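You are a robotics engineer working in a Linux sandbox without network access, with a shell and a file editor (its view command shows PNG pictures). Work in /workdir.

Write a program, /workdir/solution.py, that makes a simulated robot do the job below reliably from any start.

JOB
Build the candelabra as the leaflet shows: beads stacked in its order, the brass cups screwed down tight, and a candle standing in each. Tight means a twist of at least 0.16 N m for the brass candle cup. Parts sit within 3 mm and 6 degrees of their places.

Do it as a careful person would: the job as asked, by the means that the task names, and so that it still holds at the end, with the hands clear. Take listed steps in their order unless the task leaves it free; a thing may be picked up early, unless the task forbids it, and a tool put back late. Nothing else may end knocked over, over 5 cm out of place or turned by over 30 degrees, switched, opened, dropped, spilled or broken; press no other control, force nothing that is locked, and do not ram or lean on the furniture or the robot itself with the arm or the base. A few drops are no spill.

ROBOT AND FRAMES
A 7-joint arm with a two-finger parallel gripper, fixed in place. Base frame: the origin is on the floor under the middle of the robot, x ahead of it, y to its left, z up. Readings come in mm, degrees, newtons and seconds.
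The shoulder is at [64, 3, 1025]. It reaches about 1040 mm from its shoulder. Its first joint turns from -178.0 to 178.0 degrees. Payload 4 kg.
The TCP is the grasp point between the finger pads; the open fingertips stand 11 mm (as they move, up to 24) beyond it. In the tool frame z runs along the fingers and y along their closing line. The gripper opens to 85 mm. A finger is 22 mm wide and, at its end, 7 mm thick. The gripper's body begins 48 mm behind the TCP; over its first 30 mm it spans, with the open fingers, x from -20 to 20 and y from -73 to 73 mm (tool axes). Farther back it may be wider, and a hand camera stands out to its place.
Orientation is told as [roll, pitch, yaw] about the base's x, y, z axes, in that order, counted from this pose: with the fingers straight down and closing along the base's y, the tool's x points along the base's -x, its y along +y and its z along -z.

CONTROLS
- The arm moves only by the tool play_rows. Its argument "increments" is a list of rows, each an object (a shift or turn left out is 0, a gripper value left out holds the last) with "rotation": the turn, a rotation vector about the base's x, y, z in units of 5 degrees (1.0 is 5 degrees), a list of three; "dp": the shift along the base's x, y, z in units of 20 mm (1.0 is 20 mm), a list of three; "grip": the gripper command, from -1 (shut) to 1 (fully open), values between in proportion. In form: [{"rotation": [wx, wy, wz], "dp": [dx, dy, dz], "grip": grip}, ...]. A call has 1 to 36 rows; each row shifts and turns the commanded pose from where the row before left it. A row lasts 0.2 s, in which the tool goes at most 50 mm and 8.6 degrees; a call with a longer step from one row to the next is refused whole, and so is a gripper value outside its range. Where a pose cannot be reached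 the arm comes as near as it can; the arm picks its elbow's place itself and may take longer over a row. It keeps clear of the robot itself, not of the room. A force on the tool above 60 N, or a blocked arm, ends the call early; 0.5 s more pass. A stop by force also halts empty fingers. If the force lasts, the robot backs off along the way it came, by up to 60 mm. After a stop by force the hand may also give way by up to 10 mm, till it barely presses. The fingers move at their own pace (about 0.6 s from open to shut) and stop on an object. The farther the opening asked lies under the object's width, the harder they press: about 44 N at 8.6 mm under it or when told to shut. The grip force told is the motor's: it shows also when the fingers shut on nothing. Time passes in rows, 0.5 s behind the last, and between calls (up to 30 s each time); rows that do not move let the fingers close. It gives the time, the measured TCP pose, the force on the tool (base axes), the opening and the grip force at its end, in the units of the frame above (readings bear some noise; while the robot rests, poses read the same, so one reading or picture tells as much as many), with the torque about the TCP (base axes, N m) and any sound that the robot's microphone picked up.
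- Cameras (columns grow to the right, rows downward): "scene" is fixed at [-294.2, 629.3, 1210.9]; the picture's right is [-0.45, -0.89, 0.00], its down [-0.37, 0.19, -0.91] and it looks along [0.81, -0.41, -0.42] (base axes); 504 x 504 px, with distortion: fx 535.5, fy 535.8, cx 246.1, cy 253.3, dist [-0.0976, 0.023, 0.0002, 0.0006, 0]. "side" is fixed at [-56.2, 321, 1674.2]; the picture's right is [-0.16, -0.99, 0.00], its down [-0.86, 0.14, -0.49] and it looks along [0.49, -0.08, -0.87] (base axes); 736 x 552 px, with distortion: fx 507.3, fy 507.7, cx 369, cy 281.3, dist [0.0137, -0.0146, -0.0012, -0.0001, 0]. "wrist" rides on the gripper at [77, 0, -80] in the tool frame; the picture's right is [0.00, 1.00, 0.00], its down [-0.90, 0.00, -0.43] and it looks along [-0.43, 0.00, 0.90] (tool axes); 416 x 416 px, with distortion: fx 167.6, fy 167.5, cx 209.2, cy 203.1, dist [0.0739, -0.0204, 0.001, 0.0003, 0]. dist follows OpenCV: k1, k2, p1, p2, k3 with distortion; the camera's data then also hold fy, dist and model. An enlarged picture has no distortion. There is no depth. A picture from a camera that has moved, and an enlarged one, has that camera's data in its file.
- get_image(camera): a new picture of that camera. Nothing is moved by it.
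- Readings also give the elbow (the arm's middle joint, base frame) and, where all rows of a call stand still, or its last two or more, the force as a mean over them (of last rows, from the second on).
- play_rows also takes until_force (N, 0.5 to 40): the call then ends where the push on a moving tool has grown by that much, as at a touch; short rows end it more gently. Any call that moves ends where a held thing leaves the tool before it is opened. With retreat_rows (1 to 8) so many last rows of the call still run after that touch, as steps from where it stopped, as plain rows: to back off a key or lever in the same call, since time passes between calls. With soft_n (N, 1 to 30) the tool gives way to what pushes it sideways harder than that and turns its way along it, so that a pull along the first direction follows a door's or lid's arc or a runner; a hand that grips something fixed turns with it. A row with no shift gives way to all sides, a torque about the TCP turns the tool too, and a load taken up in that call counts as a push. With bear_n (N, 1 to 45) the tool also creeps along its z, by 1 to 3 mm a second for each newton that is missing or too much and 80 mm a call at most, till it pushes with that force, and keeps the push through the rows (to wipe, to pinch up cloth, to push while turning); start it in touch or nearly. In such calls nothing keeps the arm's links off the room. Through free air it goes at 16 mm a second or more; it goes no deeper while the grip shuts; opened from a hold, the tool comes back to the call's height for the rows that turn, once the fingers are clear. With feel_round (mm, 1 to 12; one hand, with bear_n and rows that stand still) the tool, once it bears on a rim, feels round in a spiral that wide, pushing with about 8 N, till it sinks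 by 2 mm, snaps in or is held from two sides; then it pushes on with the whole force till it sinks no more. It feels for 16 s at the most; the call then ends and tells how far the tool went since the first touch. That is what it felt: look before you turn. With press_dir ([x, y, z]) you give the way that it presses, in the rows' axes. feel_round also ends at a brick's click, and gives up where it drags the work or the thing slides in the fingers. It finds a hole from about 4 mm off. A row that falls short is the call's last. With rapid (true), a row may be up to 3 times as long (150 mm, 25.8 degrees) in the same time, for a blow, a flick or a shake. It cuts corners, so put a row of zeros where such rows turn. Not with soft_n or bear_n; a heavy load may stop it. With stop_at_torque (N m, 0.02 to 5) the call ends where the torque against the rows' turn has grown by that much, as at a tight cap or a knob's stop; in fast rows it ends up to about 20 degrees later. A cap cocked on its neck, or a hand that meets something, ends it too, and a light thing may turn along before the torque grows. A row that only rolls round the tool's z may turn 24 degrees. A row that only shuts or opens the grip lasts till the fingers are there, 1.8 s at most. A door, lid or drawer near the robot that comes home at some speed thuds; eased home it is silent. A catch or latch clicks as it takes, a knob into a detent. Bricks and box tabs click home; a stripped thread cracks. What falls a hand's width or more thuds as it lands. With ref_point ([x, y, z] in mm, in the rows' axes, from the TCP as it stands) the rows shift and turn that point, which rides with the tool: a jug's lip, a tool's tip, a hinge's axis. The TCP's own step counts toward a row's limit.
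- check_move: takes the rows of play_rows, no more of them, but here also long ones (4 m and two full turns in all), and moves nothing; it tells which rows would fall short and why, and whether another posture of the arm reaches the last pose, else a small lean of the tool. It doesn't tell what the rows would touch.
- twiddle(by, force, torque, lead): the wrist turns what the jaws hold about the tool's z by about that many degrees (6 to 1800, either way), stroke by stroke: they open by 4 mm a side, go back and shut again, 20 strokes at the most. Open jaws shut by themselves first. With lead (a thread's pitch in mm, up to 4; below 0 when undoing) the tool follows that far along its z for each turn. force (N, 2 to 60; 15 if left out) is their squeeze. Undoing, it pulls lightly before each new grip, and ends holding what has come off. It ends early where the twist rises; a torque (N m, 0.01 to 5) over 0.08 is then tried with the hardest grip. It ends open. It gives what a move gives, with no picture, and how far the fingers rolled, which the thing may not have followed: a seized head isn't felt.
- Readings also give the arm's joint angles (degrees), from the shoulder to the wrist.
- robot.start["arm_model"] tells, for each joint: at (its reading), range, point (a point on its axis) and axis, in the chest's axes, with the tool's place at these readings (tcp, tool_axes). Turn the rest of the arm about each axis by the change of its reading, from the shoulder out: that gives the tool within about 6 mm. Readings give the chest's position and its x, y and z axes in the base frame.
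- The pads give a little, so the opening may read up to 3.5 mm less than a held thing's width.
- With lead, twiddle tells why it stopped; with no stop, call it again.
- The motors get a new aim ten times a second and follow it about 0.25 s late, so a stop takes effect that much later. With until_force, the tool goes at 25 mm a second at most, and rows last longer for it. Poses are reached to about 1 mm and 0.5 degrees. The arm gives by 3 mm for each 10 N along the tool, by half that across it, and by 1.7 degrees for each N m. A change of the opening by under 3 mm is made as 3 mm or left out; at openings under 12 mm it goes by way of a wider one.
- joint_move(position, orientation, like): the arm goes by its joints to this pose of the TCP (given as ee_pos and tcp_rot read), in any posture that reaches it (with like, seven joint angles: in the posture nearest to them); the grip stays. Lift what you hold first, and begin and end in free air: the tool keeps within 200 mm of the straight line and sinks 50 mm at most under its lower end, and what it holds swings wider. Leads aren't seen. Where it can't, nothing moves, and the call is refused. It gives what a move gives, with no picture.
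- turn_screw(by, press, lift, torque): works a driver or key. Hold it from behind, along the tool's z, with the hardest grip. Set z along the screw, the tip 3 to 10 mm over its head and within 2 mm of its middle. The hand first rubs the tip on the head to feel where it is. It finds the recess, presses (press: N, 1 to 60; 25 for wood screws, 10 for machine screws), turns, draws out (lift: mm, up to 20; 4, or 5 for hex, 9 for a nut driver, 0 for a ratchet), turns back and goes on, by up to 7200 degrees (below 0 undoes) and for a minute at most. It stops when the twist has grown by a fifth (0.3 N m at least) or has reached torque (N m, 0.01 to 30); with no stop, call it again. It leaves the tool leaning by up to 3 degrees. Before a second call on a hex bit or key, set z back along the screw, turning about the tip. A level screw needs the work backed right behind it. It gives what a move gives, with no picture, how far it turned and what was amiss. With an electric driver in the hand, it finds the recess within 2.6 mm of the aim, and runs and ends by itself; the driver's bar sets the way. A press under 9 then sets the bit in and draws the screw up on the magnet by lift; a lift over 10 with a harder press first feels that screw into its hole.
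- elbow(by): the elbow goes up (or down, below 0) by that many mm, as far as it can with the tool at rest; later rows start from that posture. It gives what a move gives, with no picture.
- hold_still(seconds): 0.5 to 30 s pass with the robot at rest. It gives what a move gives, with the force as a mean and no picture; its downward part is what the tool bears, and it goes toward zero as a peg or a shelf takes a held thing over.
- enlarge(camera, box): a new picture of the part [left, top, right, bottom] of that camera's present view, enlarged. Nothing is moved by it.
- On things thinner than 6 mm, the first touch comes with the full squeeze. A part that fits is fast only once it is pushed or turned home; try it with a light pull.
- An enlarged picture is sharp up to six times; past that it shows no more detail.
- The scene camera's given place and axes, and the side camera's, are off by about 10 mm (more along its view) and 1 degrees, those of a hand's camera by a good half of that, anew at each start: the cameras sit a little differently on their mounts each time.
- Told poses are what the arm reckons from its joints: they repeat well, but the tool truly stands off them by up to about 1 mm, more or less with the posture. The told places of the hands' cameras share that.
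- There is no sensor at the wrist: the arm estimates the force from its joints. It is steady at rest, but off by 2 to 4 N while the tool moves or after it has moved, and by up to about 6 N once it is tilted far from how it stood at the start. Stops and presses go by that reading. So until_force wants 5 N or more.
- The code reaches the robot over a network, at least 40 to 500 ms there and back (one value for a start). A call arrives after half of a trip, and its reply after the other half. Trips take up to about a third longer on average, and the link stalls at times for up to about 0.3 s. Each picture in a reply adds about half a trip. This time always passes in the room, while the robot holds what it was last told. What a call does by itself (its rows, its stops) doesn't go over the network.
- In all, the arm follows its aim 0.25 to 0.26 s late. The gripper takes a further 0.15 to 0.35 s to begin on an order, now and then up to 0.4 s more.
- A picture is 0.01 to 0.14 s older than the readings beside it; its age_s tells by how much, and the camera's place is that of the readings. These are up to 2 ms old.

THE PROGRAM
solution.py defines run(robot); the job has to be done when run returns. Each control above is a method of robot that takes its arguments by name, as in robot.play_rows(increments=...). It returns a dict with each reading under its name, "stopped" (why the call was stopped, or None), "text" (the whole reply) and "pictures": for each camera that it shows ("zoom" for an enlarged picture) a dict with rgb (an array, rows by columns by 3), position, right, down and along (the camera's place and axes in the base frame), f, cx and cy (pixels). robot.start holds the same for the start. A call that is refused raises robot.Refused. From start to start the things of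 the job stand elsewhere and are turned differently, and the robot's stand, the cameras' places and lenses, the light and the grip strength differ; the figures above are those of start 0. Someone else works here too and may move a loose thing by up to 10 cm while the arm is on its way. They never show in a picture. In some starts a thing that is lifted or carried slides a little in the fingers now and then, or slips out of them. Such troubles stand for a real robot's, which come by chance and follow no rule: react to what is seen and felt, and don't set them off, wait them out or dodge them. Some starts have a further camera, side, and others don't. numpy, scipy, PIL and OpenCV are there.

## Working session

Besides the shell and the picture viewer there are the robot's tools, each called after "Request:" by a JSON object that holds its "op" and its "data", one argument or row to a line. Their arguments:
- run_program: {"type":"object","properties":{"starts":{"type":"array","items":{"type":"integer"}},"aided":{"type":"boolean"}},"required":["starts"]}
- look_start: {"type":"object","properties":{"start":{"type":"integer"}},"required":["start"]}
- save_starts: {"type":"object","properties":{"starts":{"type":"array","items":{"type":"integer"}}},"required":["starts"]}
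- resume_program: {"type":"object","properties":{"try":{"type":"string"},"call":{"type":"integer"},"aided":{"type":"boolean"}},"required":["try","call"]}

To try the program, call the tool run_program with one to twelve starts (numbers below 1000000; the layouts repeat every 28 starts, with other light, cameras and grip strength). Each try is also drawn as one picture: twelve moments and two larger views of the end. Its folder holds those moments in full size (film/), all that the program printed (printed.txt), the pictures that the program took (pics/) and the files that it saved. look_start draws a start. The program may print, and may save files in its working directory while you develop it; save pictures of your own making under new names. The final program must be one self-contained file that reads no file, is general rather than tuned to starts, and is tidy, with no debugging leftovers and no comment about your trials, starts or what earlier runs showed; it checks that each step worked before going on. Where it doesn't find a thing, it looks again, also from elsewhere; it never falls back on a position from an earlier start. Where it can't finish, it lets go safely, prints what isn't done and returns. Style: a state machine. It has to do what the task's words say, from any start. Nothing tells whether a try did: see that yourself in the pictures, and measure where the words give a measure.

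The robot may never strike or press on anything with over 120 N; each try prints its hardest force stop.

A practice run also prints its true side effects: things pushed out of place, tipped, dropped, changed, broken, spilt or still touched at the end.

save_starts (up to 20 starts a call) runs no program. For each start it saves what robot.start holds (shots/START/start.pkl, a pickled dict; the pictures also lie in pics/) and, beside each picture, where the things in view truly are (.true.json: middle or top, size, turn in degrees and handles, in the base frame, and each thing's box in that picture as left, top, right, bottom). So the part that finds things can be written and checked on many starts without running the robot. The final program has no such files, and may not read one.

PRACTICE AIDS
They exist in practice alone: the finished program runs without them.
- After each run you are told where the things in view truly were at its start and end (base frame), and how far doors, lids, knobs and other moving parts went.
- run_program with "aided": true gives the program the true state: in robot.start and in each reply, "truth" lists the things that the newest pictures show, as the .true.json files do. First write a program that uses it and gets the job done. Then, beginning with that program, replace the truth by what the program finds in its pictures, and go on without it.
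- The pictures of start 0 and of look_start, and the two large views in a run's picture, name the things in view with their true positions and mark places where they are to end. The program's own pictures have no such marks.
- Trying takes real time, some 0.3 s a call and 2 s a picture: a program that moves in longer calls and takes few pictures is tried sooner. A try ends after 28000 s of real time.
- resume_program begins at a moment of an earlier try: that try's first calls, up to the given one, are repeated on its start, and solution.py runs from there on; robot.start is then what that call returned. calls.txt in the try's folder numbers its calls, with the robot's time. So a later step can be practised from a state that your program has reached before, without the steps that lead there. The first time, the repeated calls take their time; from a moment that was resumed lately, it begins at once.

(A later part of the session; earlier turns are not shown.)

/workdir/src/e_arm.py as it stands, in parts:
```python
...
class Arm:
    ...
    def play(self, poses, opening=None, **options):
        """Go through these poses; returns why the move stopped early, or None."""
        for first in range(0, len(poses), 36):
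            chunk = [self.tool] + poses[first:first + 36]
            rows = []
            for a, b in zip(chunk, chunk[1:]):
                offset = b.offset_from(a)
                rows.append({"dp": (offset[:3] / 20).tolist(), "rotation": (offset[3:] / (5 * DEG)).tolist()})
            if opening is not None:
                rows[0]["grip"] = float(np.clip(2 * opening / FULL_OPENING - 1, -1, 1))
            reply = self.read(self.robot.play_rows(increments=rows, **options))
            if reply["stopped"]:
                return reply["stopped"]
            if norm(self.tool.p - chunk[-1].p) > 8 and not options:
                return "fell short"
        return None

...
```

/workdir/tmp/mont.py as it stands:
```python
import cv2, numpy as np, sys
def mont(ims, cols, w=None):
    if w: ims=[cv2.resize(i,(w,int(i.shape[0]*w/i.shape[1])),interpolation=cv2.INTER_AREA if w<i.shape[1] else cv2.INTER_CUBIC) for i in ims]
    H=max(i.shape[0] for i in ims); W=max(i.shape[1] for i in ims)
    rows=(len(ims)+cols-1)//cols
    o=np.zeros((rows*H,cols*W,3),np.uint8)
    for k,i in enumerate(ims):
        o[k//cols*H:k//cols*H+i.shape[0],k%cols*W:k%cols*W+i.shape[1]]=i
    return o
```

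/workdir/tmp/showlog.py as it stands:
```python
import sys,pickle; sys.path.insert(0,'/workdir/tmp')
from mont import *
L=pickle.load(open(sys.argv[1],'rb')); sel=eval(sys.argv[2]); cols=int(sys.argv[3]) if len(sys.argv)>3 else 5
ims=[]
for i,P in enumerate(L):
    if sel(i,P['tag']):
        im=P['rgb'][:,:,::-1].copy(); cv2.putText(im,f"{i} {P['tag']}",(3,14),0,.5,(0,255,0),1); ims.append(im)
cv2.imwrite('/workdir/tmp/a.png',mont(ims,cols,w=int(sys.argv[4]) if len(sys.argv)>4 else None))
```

```bash
cd /workdir; cut -c1-210 runs/008_start7/printed.txt | head -100 | sed 's/{} {}//; s/play_rows //'; python3 tmp/showlog.py runs/008_start7/log.pkl "lambda i,t:True" 6 330
```

```text
#1 t=1.3 p=[359.4, -285.8, 1080.2] r=[0.0, -0.1, 0.0] F=[-0.6, -0.5, 0.0] M=[0.13, -0.01, -0.02] w=85.1 g=0.0 
#2 joint_move t=15.4 p=[359.3, -285.8, 1080.3] r=[0.0, -0.1, -97.9] F=[-0.8, 0.1, 0.3] M=[0.07, -0.18, 0.06] w=85.1 g=0.0 {} {'position': [359.4, -285.8, 1080.2], 'orientation': [0.0, 0.0, -97.60796089461758], 
#3 t=19.6 p=[559.9, 19.1, 849.8] r=[0.1, 0.0, -119.7] F=[-1.1, 0.1, 0.1] M=[0.04, -0.14, 0.02] w=30.0 g=0.1 
#4 t=21.3 p=[560.4, 20.0, 849.7] r=[0.1, -0.1, -119.7] F=[-1.8, 0.0, 0.7] M=[0.03, -0.21, 0.03] w=30.0 g=0.1 
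   cam [560.48  20.06 849.77]
#6 t=22.8 p=[560.4, 19.9, 849.7] r=[0.1, -0.1, -119.7] F=[-1.7, 0.0, 0.7] M=[0.01, -0.18, 0.03] w=30.0 g=0.1 
   cam [560.49  19.97 849.86]
#8 t=24.3 p=[560.4, 19.9, 849.7] r=[0.1, -0.1, -119.7] F=[-1.8, 0.0, 0.7] M=[0.03, -0.2, 0.03] w=30.0 g=0.1 
   cam [560.48  19.97 849.86]
#10 t=25.9 p=[561.9, 20.1, 849.7] r=[0.1, -0.1, -119.7] F=[-2.3, 0.7, 0.9] M=[-0.08, -0.25, 0.05] w=30.0 g=0.0 
   cam [561.12  20.01 849.75]
#12 t=27.4 p=[561.2, 19.9, 849.9] r=[0.1, -0.1, -119.7] F=[-1.6, 0.0, 0.4] M=[0.03, -0.23, 0.04] w=30.0 g=0.1 
   cam [561.24  20.01 849.95]
#14 t=28.8 p=[559.9, 20.3, 849.6] r=[0.1, -0.1, -119.6] F=[-1.1, 0.5, -0.3] M=[0.07, -0.11, 0.04] w=30.0 g=0.1 
   cam [559.98  20.1  849.94]
#16 t=30.3 p=[559.8, 20.0, 849.6] r=[0.1, -0.1, -119.7] F=[-0.9, 0.7, -0.2] M=[0.03, -0.11, 0.05] w=30.0 g=0.1 {'mean force': [-0.98, 0.64, -0.16]} {}
   cam [559.86  20.19 849.85]
#18 t=31.8 p=[559.8, 19.9, 849.6] r=[0.1, -0.1, -119.7] F=[-1.0, 0.7, -0.1] M=[0.03, -0.13, 0.03] w=30.0 g=0.1 {'mean force': [-0.99, 0.64, -0.16]} {}
   cam [559.97  20.19 849.85]
#20 t=33.6 p=[560.4, 20.4, 785.1] r=[0.0, -0.1, -119.7] F=[-0.6, -0.3, 0.7] M=[0.19, -0.16, 0.09] w=30.0 g=0.1 
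#21 t=36.3 p=[559.6, 20.4, 772.7] r=[0.0, -0.1, -119.7] F=[-1.9, 0.4, 2.6] M=[0.08, -0.35, 0.17] w=30.0 g=0.1 {'stopped': "stopped in row 9: the force on the tool changed by as much as was asked; the 
#22 hold_still t=37.7 p=[559.9, 20.5, 772.7] r=[0.0, -0.1, -119.7] F=[-1.6, 0.5, 2.0] M=[0.07, -0.33, 0.18] w=30.0 g=0.4 {'mean force': [-1.71, 0.51, 1.95]} {'seconds': 0.5}
tip 748.9902124849688
#23 t=38.7 p=[560.1, 20.5, 773.6] r=[0.1, -0.1, -119.7] F=[-1.9, 0.1, 1.0] M=[0.1, -0.42, 0.13] w=30.0 g=0.1 
#24 t=39.8 p=[560.2, 20.5, 775.0] r=[0.1, 0.0, -119.7] F=[-0.7, 0.6, -0.6] M=[0.06, -0.23, 0.06] w=30.0 g=0.0 
#25 t=40.8 p=[560.1, 20.6, 775.8] r=[0.1, 0.0, -119.7] F=[-0.8, 0.7, -1.3] M=[0.04, -0.26, 0.06] w=30.0 g=0.1 
#26 t=43.0 p=[560.3, 19.7, 959.5] r=[0.1, 0.0, -119.7] F=[-0.1, 0.5, -1.0] M=[0.07, -0.07, 0.02] w=30.0 g=0.1 
#27 t=48.0 p=[526.1, -364.3, 949.7] r=[0.1, 15.1, 90.1] F=[-0.8, 1.3, -0.6] M=[-0.1, 0.12, 0.04] w=85.1 g=0.1 
#29 t=50.0 p=[526.7, -373.8, 829.1] r=[-0.1, 0.1, 90.0] F=[-1.4, 0.3, 1.4] M=[-0.01, -0.23, 0.04] w=85.1 g=0.0 
cone [ 525.87 -374.13  761.93] [-0.   -0.02  1.  ] 60.828295522716395 0.924184936100268
#31 t=52.2 p=[525.1, -374.2, 798.8] r=[-0.1, 0.1, 89.9] F=[-0.5, 0.9, 1.2] M=[-0.1, -0.05, 0.08] w=58.5 g=0.0 
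#32 t=54.3 p=[525.4, -374.6, 772.5] r=[-0.1, 0.1, 89.9] F=[-1.4, 0.2, 0.9] M=[0.01, -0.16, 0.1] w=58.5 g=0.1 {} {'until_force': 10}
#33 t=56.2 p=[525.4, -374.5, 772.0] r=[0.1, -0.1, 90.0] F=[-1.5, 0.8, 0.6] M=[0.02, -0.11, 0.07] w=43.3 g=21.8 {'mean force': [-1.38, 0.69, 0.55]} {}
#34 t=57.5 p=[525.3, -374.2, 803.2] r=[0.1, -0.1, 90.0] F=[-1.1, -0.2, -1.7] M=[0.07, -0.21, -0.13] w=43.3 g=21.9 
held [-0.35 -0.48 10.07] [ 0.02  0.   -1.  ] [0.14 0.2  9.99] [ 0.02  0.   -1.  ] 59.56029726753695 0.7108021774226093
#36 t=60.0 p=[525.6, -374.1, 968.7] r=[0.2, -0.2, 89.9] F=[-1.2, 1.0, -0.6] M=[-0.09, -0.19, 0.06] w=43.3 g=21.5 
#37 t=65.4 p=[651.9, 67.2, 972.2] r=[-0.3, -0.1, -90.2] F=[-1.3, 0.9, -2.1] M=[0.02, -0.27, -0.06] w=43.3 g=21.7 
#38 t=66.8 p=[651.3, 68.3, 886.6] r=[0.2, 0.0, -89.7] F=[-0.8, 0.8, 0.2] M=[-0.07, -0.15, 0.03] w=43.3 g=21.4 
held [0.36 0.26 9.9 ] [ 0.01 -0.01 -1.  ] 56.89262000933909 0.6798668494201577
#40 t=68.3 p=[652.3, 66.6, 880.1] r=[0.1, 0.1, -89.8] F=[-1.5, 0.6, 0.1] M=[-0.01, -0.21, 0.11] w=43.3 g=21.5 
#41 t=69.8 p=[650.9, 68.2, 870.0] r=[0.1, 0.0, -90.2] F=[-1.2, -0.7, 1.1] M=[0.1, -0.2, 0.2] w=43.3 g=21.5 {} {'until_force': 10}
#42 t=71.2 p=[652.2, 67.6, 860.6] r=[0.1, 0.1, -90.2] F=[-1.4, 0.3, 1.3] M=[0.05, -0.15, 0.19] w=43.3 g=22.2 {} {'until_force': 10}
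#43 t=73.2 p=[651.6, 67.2, 840.9] r=[-0.3, 0.0, -89.9] F=[-1.6, 0.3, 0.1] M=[0.07, -0.12, 0.03] w=43.3 g=21.7 {} {'until_force': 10}
#45 t=75.2 p=[651.4, 67.6, 840.6] r=[-0.3, 0.0, -89.9] F=[-0.9, 0.1, -0.1] M=[0.11, 0.0, 0.0] w=56.2 g=0.0 {'mean force': [-0.94, 0.09, -0.26]} {}
#47 t=77.5 p=[651.5, 67.8, 970.4] r=[-0.2, 0.1, -89.9] F=[-0.8, -1.0, 0.1] M=[0.16, -0.13, 0.02] w=56.2 g=0.1 
#48 t=83.4 p=[730.5, -218.1, 949.9] r=[-0.2, 14.4, 90.0] F=[-1.1, 1.0, -0.2] M=[0.01, -0.01, 0.11] w=85.1 g=0.0 
#50 t=85.4 p=[729.0, -228.4, 829.9] r=[-0.1, 0.5, 89.8] F=[-0.9, -0.2, 0.4] M=[0.15, -0.11, -0.03] w=85.1 g=0.0 
ball [ 730.56 -227.48  762.98] [-0.    0.01  1.  ] 71.54200971674567 0.995311743685827
#52 t=87.4 p=[731.0, -226.7, 803.7] r=[0.0, -0.2, 90.2] F=[-1.5, -0.2, -0.4] M=[0.07, -0.23, 0.02] w=49.2 g=0.1 
#53 t=89.5 p=[730.3, -227.5, 777.9] r=[0.1, -0.3, 90.2] F=[-1.2, 0.5, 0.9] M=[0.03, -0.17, 0.09] w=49.2 g=0.1 {} {'until_force': 10}
#54 t=91.4 p=[730.3, -227.9, 777.8] r=[0.3, 0.1, 90.2] F=[0.3, -0.7, 0.2] M=[0.26, 0.08, 0.11] w=34.0 g=21.7 {'mean force': [-0.15, -0.38, 0.56]} {}
#55 t=92.6 p=[730.4, -227.6, 808.0] r=[0.3, 0.1, 90.2] F=[-0.3, 0.2, -0.4] M=[0.07, -0.06, 0.02] w=34.0 g=21.3 
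held [-0.44 -0.34 14.82] [-0.01  0.01 -1.  ] [-0.69  0.19 14.68] [-0.02  0.   -1.  ] 56.67320027464335 0.6883420136360291
#57 t=95.9 p=[728.5, -227.0, 924.2] r=[-0.1, 0.4, 90.1] F=[-0.2, 0.5, 0.0] M=[-0.02, -0.17, 0.05] w=34.0 g=21.8 {'out of reach, approached as far as the arm can': 'row 5 (row 5: joint 4 at its end (1 
#58 t=101.3 p=[651.0, 67.7, 970.6] r=[-0.1, -0.2, -90.1] F=[0.4, -0.5, -0.9] M=[0.21, 0.03, 0.01] w=34.0 g=21.7 
#59 t=102.7 p=[652.3, 67.8, 893.0] r=[0.0, 0.1, -89.8] F=[-2.4, 0.4, 0.5] M=[0.0, -0.33, 0.09] w=34.0 g=21.5 
held [ 0.14  0.27 13.95] [-0.02 -0.01 -1.  ] 48.79178052153528 0.5734778463564911
#61 t=104.2 p=[651.8, 66.8, 887.7] r=[0.0, 0.2, -90.3] F=[-0.5, 0.0, 0.5] M=[0.11, -0.12, 0.07] w=34.0 g=21.7 
#62 t=105.7 p=[651.2, 68.3, 877.5] r=[-0.3, -0.2, -89.8] F=[-1.0, -0.1, 1.3] M=[0.05, -0.2, 0.08] w=34.0 g=21.5 {} {'until_force': 10}
#63 t=107.1 p=[651.2, 67.4, 868.2] r=[0.5, -0.1, -89.8] F=[-1.6, 0.1, 1.5] M=[0.08, -0.17, 0.13] w=34.0 g=21.2 {} {'until_force': 10}
#64 t=109.1 p=[652.0, 67.1, 847.9] r=[-0.1, 0.2, -90.4] F=[-1.7, 0.2, 0.9] M=[0.01, -0.27, 0.11] w=34.0 g=21.5 {} {'until_force': 10}
#66 t=111.0 p=[652.1, 67.3, 848.0] r=[-0.1, 0.2, -90.4] F=[-1.7, 0.4, 1.3] M=[0.0, -0.26, 0.1] w=46.6 g=0.0 {'mean force': [-1.64, 0.3, 1.07]} {}
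#68 t=113.3 p=[651.6, 68.1, 970.6] r=[0.0, 0.2, -90.3] F=[-0.6, 0.7, -0.1] M=[-0.03, -0.14, -0.02] w=46.6 g=0.2 
#69 t=115.0 p=[580.9, 180.0, 949.6] r=[-0.2, 14.6, -90.2] F=[0.0, -0.4, 1.4] M=[0.06, -0.13, 0.04] w=85.1 g=0.1 
#71 t=116.9 p=[581.2, 188.1, 829.8] r=[-0.2, 0.1, -89.7] F=[-1.0, 0.7, 1.6] M=[0.02, -0.08, 0.02] w=85.1 g=0.1 
disc [581.65 188.59 757.11] [-0.01 -0.02  1.  ] 75.71366361865279 0.9305423110400339
#73 t=118.6 p=[581.7, 188.2, 797.1] r=[-0.2, 0.1, -89.7] F=[0.7, 1.0, 0.6] M=[-0.07, 0.14, 0.16] w=60.3 g=0.0 
#74 t=120.5 p=[581.4, 188.8, 773.2] r=[0.3, -0.2, -90.2] F=[-0.7, 0.1, 1.9] M=[0.07, -0.04, 0.19] w=60.3 g=0.0 {} {'until_force': 10}
#75 t=122.4 p=[581.6, 189.2, 772.9] r=[0.3, -0.1, -90.2] F=[-0.9, 0.1, -0.1] M=[0.06, -0.07, 0.1] w=45.1 g=21.9 {'mean force': [-1.11, 0.03, 0.98]} {}
#76 t=123.6 p=[581.8, 189.4, 803.7] r=[0.3, -0.1, -90.3] F=[-0.6, 1.5, -0.2] M=[-0.08, -0.05, 0.02] w=45.1 g=21.9 
held [-0.58 -0.03 15.79] [-0.02 -0.   -1.  ] [-0.09  0.18 15.98] [-0.04 -0.   -1.  ] 71.30670066371214 0.8086660171684602
#78 t=126.1 p=[580.8, 188.9, 970.2] r=[0.3, -0.1, -90.3] F=[-1.1, 0.6, 0.4] M=[0.0, -0.15, 0.02] w=45.1 g=21.7 
#79 t=127.8 p=[652.2, 68.2, 969.2] r=[0.1, 0.1, -90.1] F=[-1.3, 0.4, -0.7] M=[-0.04, -0.2, -0.01] w=45.1 g=21.8 
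#80 t=129.2 p=[651.9, 66.9, 888.5] r=[0.2, -0.1, -90.2] F=[-0.7, -0.2, 1.3] M=[0.22, -0.13, 0.08] w=45.1 g=21.8 
held [ 0.03  0.15 15.85] [-0.04 -0.   -1.  ] 67.64084015212774 0.7522225900417884
#82 t=130.7 p=[651.3, 67.6, 881.8] r=[-0.3, 0.3, -89.7] F=[-1.5, 1.5, 1.4] M=[-0.14, -0.22, 0.17] w=45.1 g=21.7 
#83 t=132.1 p=[651.9, 67.1, 872.4] r=[0.1, -0.1, -90.2] F=[-0.8, 0.1, 1.0] M=[0.04, -0.13, 0.18] w=45.1 g=22.0 {} {'until_force': 10}
#84 t=133.6 p=[651.8, 68.1, 862.3] r=[0.1, 0.0, -90.2] F=[-1.2, 0.6, 0.9] M=[0.05, -0.31, 0.13] w=45.1 g=21.7 {} {'until_force': 10}
#85 t=135.5 p=[651.9, 68.1, 856.8] r=[0.1, 0.0, -89.7] F=[-0.5, 0.9, 1.3] M=[-0.03, -0.11, 0.1] w=45.1 g=21.5 {'stopped': "stopped in row 5: the force on the tool changed by as much as was asked; the 
#87 t=137.3 p=[651.9, 68.1, 856.8] r=[0.1, 0.0, -89.7] F=[-0.3, 1.0, 1.2] M=[-0.01, -0.1, 0.1] w=58.5 g=0.1 {'mean force': [-0.41, 0.95, 1.29]} {}
#89 t=139.4 p=[651.0, 67.6, 970.2] r=[0.2, 0.0, -89.7] F=[-0.9, 0.2, -1.0] M=[0.11, -0.13, 0.03] w=58.5 g=0.2 
#90 t=145.6 p=[648.7, -381.1, 951.9] r=[-0.5, 14.8, 70.7] F=[-0.6, 1.5, -0.3] M=[-0.05, 0.0, 0.05] w=85.1 g=0.1 
#92 t=148.2 p=[644.7, -388.7, 829.8] r=[0.1, 0.4, 71.3] F=[-1.2, 0.4, -0.1] M=[0.01, -0.15, 0.03] w=85.1 g=0.1 
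hex [ 645.14 -389.67  757.75] [-0.01  0.02  1.  ] 67.86998319761861 0.9222561531170225
#94 t=150.1 p=[645.3, -390.2, 797.6] r=[0.2, -0.2, 70.8] F=[-0.4, 1.7, 0.6] M=[-0.1, 0.0, 0.17] w=52.5 g=0.1 
#95 t=152.6 p=[645.9, -390.3, 774.9] r=[-0.1, -0.1, 71.2] F=[-0.1, 0.2, 0.6] M=[0.02, 0.11, 0.05] w=52.5 g=0.1 {} {'until_force': 10}
#96 t=154.8 p=[645.8, -390.2, 774.9] r=[0.0, -0.1, 71.1] F=[0.0, 0.2, 0.6] M=[0.02, 0.13, 0.07] w=44.0 g=21.9 {'mean force': [-0.07, 0.27, 0.58]} {}
#97 t=156.7 p=[645.9, -389.1, 804.4] r=[-0.1, -0.1, 71.2] F=[-1.3, 0.0, -0.8] M=[0.15, -0.16, -0.08] w=44.0 g=21.8 
held [-0.26  0.79 17.16] [-0.02  0.01 -1.  ] [ 0.18  0.13 16.44] [-0.02  0.   -1.  ] 58.72568439490329 0.6786533700334716
#99 t=160.7 p=[643.6, -389.4, 941.5] r=[-0.4, 0.0, 71.1] F=[-0.5, -0.6, -0.3] M=[0.11, 0.01, 0.0] w=44.0 g=21.8 {'out of reach, approached as far as the arm can': 'row 6 (row 6: joint 4 at its end (1 
#100 t=166.6 p=[651.6, -31.6, 969.8] r=[-0.1, 0.1, -89.7] F=[-0.6, 0.1, 0.3] M=[0.07, -0.11, 0.03] w=44.0 g=21.9 
#101 t=167.8 p=[651.6, -33.1, 941.5] r=[0.2, -0.1, -90.3] F=[-1.1, 0.7, 0.3] M=[-0.01, 0.01, 0.03] w=44.0 g=21.8 
held [ 0.52  0.18 16.16] [-0.02 -0.01 -1.  ] 65.62569663713661 0.7171028784031235
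#103 t=169.4 p=[650.7, -32.4, 935.7] r=[0.1, -0.1, -89.8] F=[-1.0, 0.5, 0.9] M=[0.12, -0.13, 0.13] w=44.0 g=22.3 
#104 t=170.8 p=[651.7, -32.4, 926.0] r=[-0.3, 0.2, -89.8] F=[-2.4, -0.7, 1.0] M=[0.13, -0.36, 0.08] w=44.0 g=21.8 {} {'until_force': 10}
#105 t=172.2 p=[650.9, -32.6, 916.2] r=[0.1, -0.1, -90.1] F=[-1.1, 1.5, 1.4] M=[-0.22, -0.14, 0.12] w=44.0 g=21.9 {} {'until_force': 10}
#106 t=174.3 p=[651.7, -32.6, 895.6] r=[0.0, -0.2, -90.2] F=[-1.3, -0.2, 0.9] M=[-0.09, -0.01, 0.19] w=44.0 g=21.8 {} {'until_force': 10}
#108 t=176.2 p=[651.9, -32.2, 896.1] r=[0.1, -0.2, -90.2] F=[-1.2, 0.3, 1.2] M=[0.04, -0.21, 0.18] w=50.7 g=0.1 {'mean force': [-1.26, 0.02, 0.97]} {}
#110 t=178.2 p=[651.2, -32.7, 971.0] r=[0.1, -0.1, -90.1] F=[-0.6, 0.4, -1.0] M=[0.02, -0.1, -0.01] w=50.7 g=0.1 
```

View /workdir/tmp/a.png

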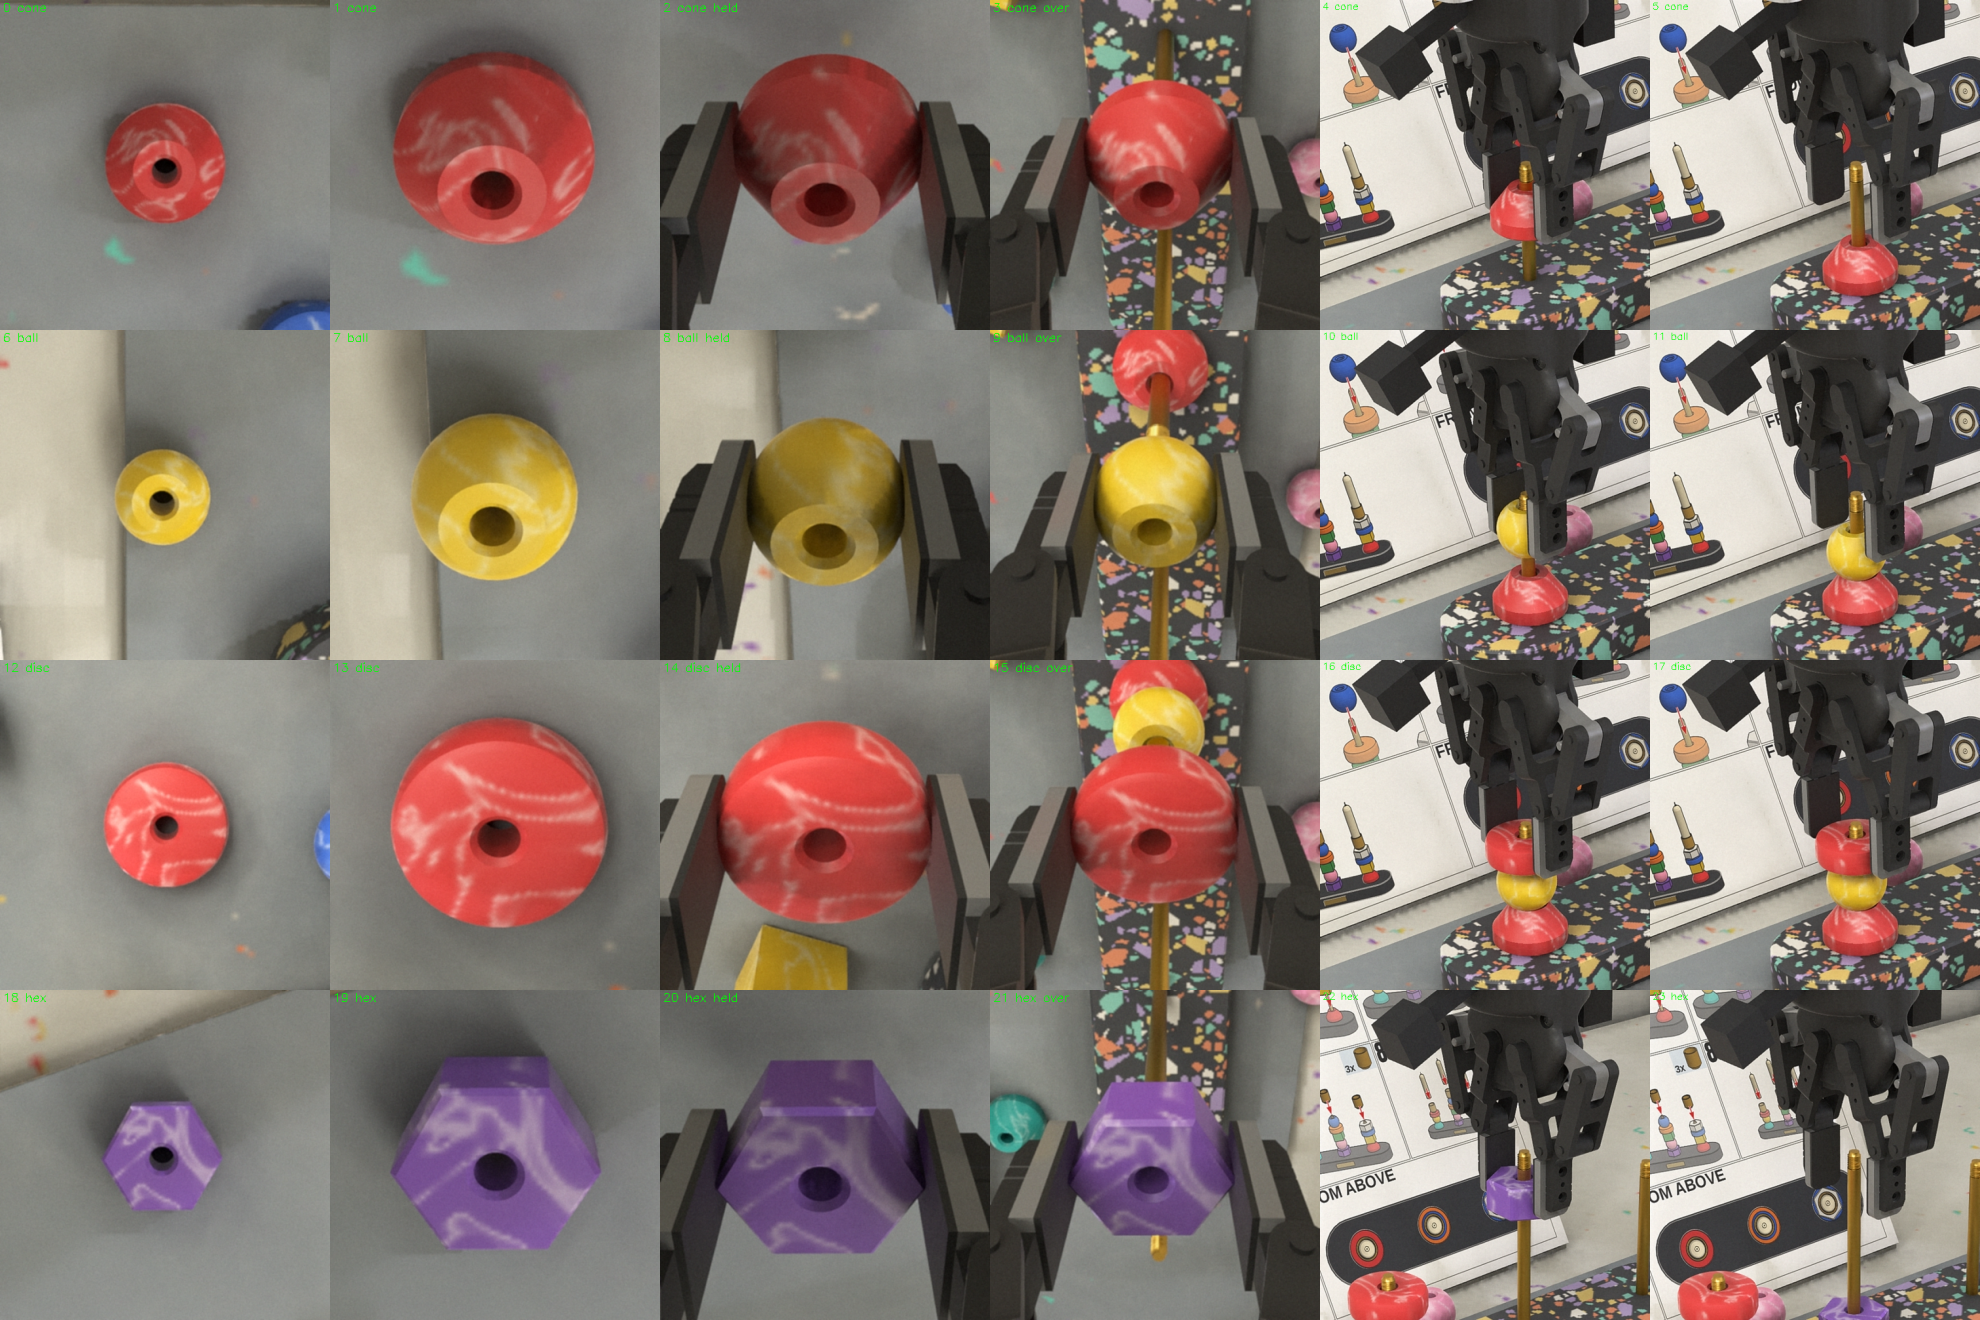

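```bash
cd /workdir; ls; ls src dev runs; wc -l src/* dev/*; cat src/a_geometry.py src/b_kit.py
```

```text
dev
pics
runs
shots
solution.py
src
start0
tmp
dev:
__pycache__
cal0.py
cal1.py
ex.py
rig.py
t1.py
t2.py
tools.py

runs:
003_start13
004_start0
005_start7
005_start9
006_start7
007_start6
008_start7

src:
a_geometry.py
b_kit.py
c_camera.py
d_fit.py
e_arm.py
    112 src/a_geometry.py
     53 src/b_kit.py
     80 src/c_camera.py
    140 src/d_fit.py
    141 src/e_arm.py
      0 dev/__pycache__
     54 dev/cal0.py
     46 dev/cal1.py
     93 dev/ex.py
     33 dev/rig.py
      9 dev/t1.py
     14 dev/t2.py
     16 dev/tools.py
    791 total
"""Build the bead candelabra: thread the beads, screw on the cups, stand the candles in them.

Everything is measured with the wrist camera, which the program calibrates on the patterned
base. Lengths are in mm and angles in radians unless a name says otherwise.
"""
import itertools
from dataclasses import dataclass, field

import cv2
import numpy as np
from scipy.optimize import least_squares
from scipy.spatial import cKDTree
from scipy.spatial.transform import Rotation

# ----------------------------------------------------------------------------- geometry

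X_AXIS, Y_AXIS, UP = np.eye(3)
DEG = np.pi / 180


def norm(v):
    return np.linalg.norm(v, axis=-1)


def unit(v):
    v = np.asarray(v, float)
    return v / np.maximum(norm(v), 1e-12)[..., None]


def wrap(angle, period=2 * np.pi):
    return (angle + period / 2) % period - period / 2


def heading(angle):
    return np.array([np.cos(angle), np.sin(angle), 0.0])


def azimuth(v):
    return np.arctan2(v[1], v[0])


def angle_between(a, b):
    return np.arccos(np.clip(unit(a) @ unit(b), -1, 1))


def turn(vector):
    """The rotation matrix of a rotation vector."""
    return cv2.Rodrigues(np.asarray(vector, float))[0]


def turn_vector(R):
    return Rotation.from_matrix(R).as_rotvec()


def swing(a, b):
    """The shortest rotation that takes direction a to direction b."""
    axis = np.cross(a, b)
    if norm(axis) < 1e-9:
        axis = np.cross(a, X_AXIS if abs(a[0]) < 0.9 else Y_AXIS)
    return turn(unit(axis) * angle_between(a, b))


class Pose:
    """A rigid placement: position p and rotation R."""

    def __init__(self, p=(0, 0, 0), R=None):
        self.p = np.array(p, float)
        self.R = np.eye(3) if R is None else R

    @property
    def axis(self):
        return self.R[:, 2]

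    def __matmul__(self, other):
        return Pose(self.p + self.R @ other.p, self.R @ other.R)

    def inverse(self):
        return Pose(-self.R.T @ self.p, self.R.T)

    def apply(self, points):
        return np.asarray(points, float) @ self.R.T + self.p

    def local(self, points):
        return (np.asarray(points, float) - self.p) @ self.R

    def shifted(self, shift):
        return Pose(self.p + shift, self.R)

    def nudged(self, step):
        """Shifted by step[:3] and turned about its own position by step[3:]."""
        return Pose(self.p + step[:3], turn(step[3:]) @ self.R)

    def offset_from(self, other):
        return np.r_[self.p - other.p, turn_vector(self.R @ other.R.T)]


def ring(radius, z, count, phase=0.0):
    a = phase + np.arange(count) * 2 * np.pi / count
    return np.c_[radius * np.cos(a), radius * np.sin(a), np.full(count, float(z))]


def grid(*axes):
    return np.stack(np.meshgrid(*axes, indexing="ij"), -1).reshape(-1, len(axes))


def spaced(low, high, step):
    return np.linspace(low, high, max(2, int(np.ceil(abs(high - low) / step)) + 1))


def ramp(x, low, high):
    return np.clip((x - low) / (high - low), 0, 1)


# ----------------------------------------------------------------------------- the kit

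class Shape:
    """A convex part, given by its outline (radius, z) about its bore; sides > 0 makes a prism.

    holes are (radius, z, facing, dark) circles, seen from the end that they face.
    grip_band is the stretch of z where the jaws can take it.
    """

    def __init__(self, outline, grip_band, sides=0, holes=(), flips=True):
        self.outline = np.array(outline, float)
        self.grip_band, self.sides, self.holes, self.flips = grip_band, sides, holes, flips
        self.bottom, self.top = self.outline[0, 1], self.outline[-1, 1]
        self.width = 2 * self.outline[:, 0].max()
        count, phase = (sides, np.pi / sides) if sides else (40, 0.0)
        self.radius = self.width / 2 / np.cos(phase)
        self.rings = [ring(r / np.cos(phase), z, count, phase) for r, z in self.outline]
        self.corners = np.concatenate(self.rings)
        self.size = norm(self.corners).max()

    def skin(self, step=4.0):
        """Points spread over the surface, as a round body."""
        points = []
        outline = np.r_[[[0, self.bottom]], self.outline * [2 * self.radius / self.width, 1], [[0, self.top]]]
        for a, b in zip(outline, outline[1:]):
            for t in spaced(0, 1, step / norm(b - a))[1:]:
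                r, z = a + (b - a) * t
                points.append(ring(r, z, max(1, int(2 * np.pi * r / step))))
        return np.concatenate(points)


def bead_shape(outline, grip_band, sides=0, flips=True):
    depth = outline[-1][1] - 1.6
    return Shape(outline, grip_band, sides, [(4.6, depth, 1, True), (4.6, -depth, -1, True)], flips)


CONE = bead_shape([(21.2, -12), (22, -11), (22, -4.5), (10.5, 12)], (-11, -4.5), flips=False)
BALL = bead_shape([(np.sqrt(17.5 ** 2 - z * z), z) for z in np.linspace(-14, 14, 11)], (-3, 3))
DISC = bead_shape([(21.5, -8), (23, -3), (23, 3), (21.5, 8)], (-4, 4))
CUBE = bead_shape([(14, -13), (15, -12), (15, 12), (14, 13)], (-12, 12), 4)
HEXAGON = bead_shape([(18, -10), (19, -9), (19, 9), (18, 10)], (-9, 9), 6)
CUP = Shape([(9, -17), (15, -13), (15, 16.3), (14.3, 17)], (-13, 16),
            holes=[(12, 17, 1, False), (4, -17, -1, True)], flips=False)
CANDLE = Shape([(10, -48), (11, -46), (11, 38), (8.5, 44), (4.5, 48)], (-46, 38), flips=False)

# Hue in degrees, its tolerance, and the least saturation; white has no hue.
COLOURS = {
    "red": (358, 9, 0.42), "orange": (22, 9, 0.45), "brass": (39, 13, 0.45), "yellow": (49, 9, 0.40),
    "green": (128, 22, 0.25), "teal": (178, 17, 0.28), "blue": (222, 14, 0.36),
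    "purple": (270, 17, 0.25), "pink": (335, 13, 0.20), "wax": (45, 22, 0.10), "white": None,
}
wc: dev/__pycache__: Is a directory
```

```bash
cd /workdir; cat src/c_camera.py src/d_fit.py
```

```text
# ----------------------------------------------------------------------------- pictures

class View:
    """One picture with the camera's pose; mount is the correction of that pose."""

    def __init__(self, picture, mount=None, balance=(1, 1, 1)):
        self.rgb = picture["rgb"]
        axes = np.array([picture["right"], picture["down"], picture["along"]], float).T
        self.told = Pose(picture["position"], Rotation.from_matrix(axes).as_matrix())
        self.pose = self.told @ mount if mount else self.told
        self.K = np.array([[picture["f"], 0, picture["cx"]],
                           [0, picture.get("fy", picture["f"]), picture["cy"]], [0, 0, 1.0]])
        if "dist" in picture:
            self.rgb = cv2.undistort(self.rgb, self.K, np.asarray(picture["dist"], float))
        self.focal, self.centre = np.diag(self.K)[:2], self.K[:2, 2]
        self.balance = np.float32(balance)
        self.tool, self.opening = None, None
        self._layers = {}

    def project(self, points):
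        local = self.pose.local(points)
        return local[..., :2] / np.maximum(local[..., 2:], 1e-3) * self.focal + self.centre

    def scale_at(self, point):
        """Pixels per mm at this point."""
        return self.focal[0] / max(self.pose.local(point)[2], 1.0)

    def rays(self, pixels):
        flat = (np.asarray(pixels, float) - self.centre) / self.focal
        return unit(np.concatenate([flat, np.ones_like(flat[..., :1])], -1) @ self.pose.R.T)

    def on_plane(self, pixels, point, normal=UP):
        rays = self.rays(pixels)
        return self.pose.p + rays * ((point - self.pose.p) @ normal / (rays @ normal))[..., None]

    def inside(self, pixels, margin=2):
        height, width = self.rgb.shape[:2]
        u, v = pixels[..., 0], pixels[..., 1]
        return (u > margin) & (u < width - 1 - margin) & (v > margin) & (v < height - 1 - margin)

    def hand_mask(self):
        """The pixels that the robot's own hand covers."""
        if "hand" not in self._layers:
            mask = np.zeros(self.rgb.shape[:2], np.uint8)
            for low, high in hand_boxes(self.opening)[:-3] if self.tool else ():
                corners = self.tool.apply(grid(*zip(low - 1.5, high + 1.5)))
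                pixels = np.clip(self.project(corners), -8000, 8000).astype(np.int32)
                cv2.fillConvexPoly(mask, cv2.convexHull(pixels), 1)
            self._layers["hand"] = mask
        return self._layers["hand"]

    def smooth(self):
        """The white-balanced, lightly smoothed picture, from 0 to about 1."""
        if "smooth" not in self._layers:
            image = self.rgb.astype(np.float32) * (self.balance / 255)
            self._layers["smooth"] = cv2.GaussianBlur(image, (0, 0), 0.8)
        return self._layers["smooth"]

    def likeness(self, colour):
        """How well each pixel matches the named colour, from 0 to 1."""
        if colour not in self._layers:
            hue, saturation, value = cv2.split(cv2.cvtColor(self.smooth(), cv2.COLOR_RGB2HSV))
            if COLOURS[colour] is None:
                match = ramp(saturation, 0.20, 0.12) * ramp(value, 0.35, 0.55)
            else:
                middle, spread, least = COLOURS[colour]
                match = (ramp(abs(wrap(hue - middle, 360)), 1.5 * spread, spread)
                         * ramp(saturation, 0.7 * least, least) * ramp(value, 0.08, 0.16))
            self._layers[colour] = match.astype(np.float32)
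        return self._layers[colour]

    def sample(self, image, points):
        """The image's values where these world points (rows by columns by 3) are seen."""
        return sample(image, self.project(points))


def sample(image, pixels):
    return cv2.remap(image, pixels.astype(np.float32), None, cv2.INTER_LINEAR)


# ----------------------------------------------------------------------------- fitting shapes to edges

OUTLINE, BORE, CREASE = range(3)


@dataclass
class Fit:
    pose: Pose
    score: float      # evidence for this pose, to compare it with others
    support: float    # the share of the visible outline that lies on an edge of the right colour


def model_edges(shape, pose, view, step, creases):
    """Points on the edges that the view should show: 3D points, outward pixel normals, kinds."""
    corners = pose.apply(shape.corners)
    hull = corners[cv2.convexHull(view.project(corners).astype(np.float32), returnPoints=False)[:, 0]]
    hull = np.r_[hull, hull[:1]]
    pixels = view.project(hull)
    run = np.r_[0, np.cumsum(norm(np.diff(pixels, axis=0)))]
    count = int(np.clip(run[-1] / view.scale_at(pose.p) / step, 12, 200))
    at = (np.arange(count) + 0.5) * run[-1] / count
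    i = np.searchsorted(run, at) - 1
    along = hull[i + 1] - hull[i]
    parts = [(hull[i] + along * ((at - run[i]) / (run[i + 1] - run[i]))[:, None], along, OUTLINE)]
    eye = pose.local(view.pose.p)
    for radius, z, facing, dark in shape.holes:
        sight = unit(eye - z * UP)
        if sight[2] * facing > 0.35:
            points = ring(radius, z, int(np.clip(2 * np.pi * radius / step * 1.5, 10, 60)))
            if dark and sight[2] * facing < 0.7:
                points = points[points[:, :2] @ sight[:2] < 0.4 * radius]
            along = np.cross(UP, points) * -np.sign(sight[2])
            parts.append((pose.apply(points), along @ pose.R.T, BORE if dark else CREASE))
    if creases:
        parts += [(pose.apply(p), a @ pose.R.T, CREASE) for p, a in prism_creases(shape, eye, step)]
    points = np.concatenate([p[0] for p in parts])
    tangents = unit(view.project(points + 0.01 * unit(np.concatenate([p[1] for p in parts]))) - view.project(points))
    kinds = np.concatenate([np.full(len(p[0]), p[2]) for p in parts])
    return points, tangents[:, ::-1] * [1, -1], kinds


def prism_creases(shape, eye, step):
    """The edges between those faces of a prism that both look toward the eye."""
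    lower, upper = (shape.rings[0] + shape.rings[1]) / 2, (shape.rings[-1] + shape.rings[-2]) / 2
    normals = ring(1, 0, shape.sides)
    seen = np.einsum("ij,ij->i", normals, unit(eye - normals * shape.width / 2)) > 0.12
    rim = upper if eye[2] > 0 else lower
    lines = [(rim[k - 1], rim[k]) for k in range(shape.sides) if seen[k] and abs(eye[2]) > shape.top + 10]
    lines += [(lower[k - 1], upper[k - 1]) for k in range(shape.sides) if seen[k] and seen[k - 1]]
    for a, b in lines:
        t = spaced(0.12, 0.88, step / norm(b - a))[:, None]
        yield a + (b - a) * t, np.tile(b - a, (len(t), 1))


def edge_responses(view, colour, pixels, normals, kinds, offsets):
    """How much each place along each normal looks like the edge that is sought there."""
    spots = pixels[:, None] + normals[:, None] * np.r_[offsets[0] + np.arange(-4, 0) * (offsets[1] - offsets[0]),
                                                        offsets,
                                                        offsets[-1] + np.arange(1, 5) * (offsets[1] - offsets[0])
                                                        ][None, :, None]
    rgb, like = sample(view.smooth(), spots), sample(view.likeness(colour), spots)
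    grey = rgb.mean(-1)
    contrast = norm(rgb[:, 5:-3] - rgb[:, 3:-5]) / (grey[:, 5:-3] + grey[:, 3:-5] + 0.3)

    def sides(x):
        return (x[:, :-8] + x[:, 1:-7] + x[:, 2:-6]) / 3, (x[:, 8:] + x[:, 7:-1] + x[:, 6:-2]) / 3

    (like_in, like_out), (grey_in, grey_out) = sides(like), sides(grey)
    pale = colour in ("white", "wax")
    outline = like_in * (1 - like_out * (0.35 if pale else 0.9))
    bore = ramp(grey_in / (grey_out + 0.02), 0.92, 0.6) * (0.3 + 0.7 * like_out)
    gate = np.choose(kinds[:, None], [outline, bore, 0.7 * np.minimum(like_in, like_out)])
    return gate * contrast / (contrast + (0.03 if pale else 0.08)), contrast


def edge_terms(shape, colour, pose, view, reach, hidden):
    """Per edge point: its miss in mm, its weight, its derivative by the pose, and how well it sits."""
    step = 2.0 if reach < 2 else 4.0
    points, normals, kinds = model_edges(shape, pose, view, step, colour == "white" and shape.sides)
    pixels = view.project(points)
    keep = view.inside(pixels, 5)
    if hidden:
        keep &= ~hidden(view, points)
    if keep.sum() < 4:
        return None
    points, normals, kinds, pixels = points[keep], normals[keep], kinds[keep], pixels[keep]
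    scale = view.scale_at(pose.p)
    pitch = max(1.0, reach * scale / 14)
    half = int(np.ceil(reach * scale / pitch)) + 1
    offsets = np.arange(-half, half + 1) * pitch
    response, contrast = edge_responses(view, colour, pixels, normals, kinds, offsets)
    peaks = (contrast[:, 1:-1] >= contrast[:, :-2]) & (contrast[:, 1:-1] >= contrast[:, 2:])
    response = response[:, 1:-1] * peaks
    best = np.argmax(response * np.exp(-0.5 * (offsets[1:-1] / (reach * scale)) ** 2), 1)
    rows = np.arange(len(best))
    a, b, c = (contrast[rows, best + k] for k in range(3))
    miss = (offsets[best + 1] + pitch * np.clip(0.5 * (c - a) / (2 * b - a - c + 1e-9), -0.5, 0.5)) / scale
    strength = response[rows, best]
    local = view.pose.local(points)
    slope = np.c_[normals, -np.einsum("ij,ij->i", normals, local[:, :2] / local[:, 2:])] @ view.pose.R.T
    slope *= (view.focal[0] / scale / local[:, 2])[:, None]
    jacobian = np.c_[slope, np.cross(points - pose.p, slope)]
    tolerance = max(0.3 * reach, 0.6 / scale)
    weight = step * strength / (1 + (miss / tolerance) ** 2)
    sits = strength * np.exp(-0.5 * (miss / (1.5 * tolerance)) ** 2)
    return miss, weight, jacobian, sits, kinds, step


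def refine(shape, colour, pose, views, reaches, prior=None, hidden=None):
    """Slide the shape onto the pictures' edges, searching as far as each reach in turn.

    prior is (pose, 6 x 6 stiffness); hidden(view, points) tells which points can't be seen.
    """
    damping = np.diag([0.3] * 3 + [0.6 * shape.size ** 2] * 3)
    score = support = 0.0
    for reach in reaches:
        terms = [t for t in (edge_terms(shape, colour, pose, v, reach, hidden) for v in views) if t]
        if not terms:
            return Fit(pose, -np.inf, 0.0)
        miss, weight, jacobian, sits, kinds = (np.concatenate(x) for x in list(zip(*terms))[:5])
        normal = jacobian.T @ (jacobian * weight[:, None]) + damping * min(1.0, reach / 3)
        pull = jacobian.T @ (weight * miss)
        if prior:
            normal = normal + prior[1]
            pull = pull - prior[1] @ pose.offset_from(prior[0])
        pose = pose.nudged(np.linalg.solve(normal, pull))
        support = np.mean(ramp(sits[kinds == OUTLINE], 0.1, 0.4)) if (kinds == OUTLINE).any() else 0.0
        score = terms[0][5] * np.sum((sits - 0.2) * np.choose(kinds, [1.0, 1.5, 0.7])) / len(views)
    return Fit(pose, score, support)


def best_fit(shape, colour, guesses, views, prior=None, hidden=None, reach=6.0):
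    """Refine all guesses roughly and the most promising ones finely."""
    rough = [refine(shape, colour, g, views, (reach, reach, 4, 3, 2, 2), prior and prior(g), hidden) for g in guesses]
    rough.sort(key=lambda fit: -fit.score)
    fine = [refine(shape, colour, fit.pose, views, (2, 1.5, 1.5, 1, 1, 0.8, 0.8), prior and prior(fit.pose), hidden)
            for fit in rough[:4]]
    return max(fine, key=lambda fit: fit.score)
```

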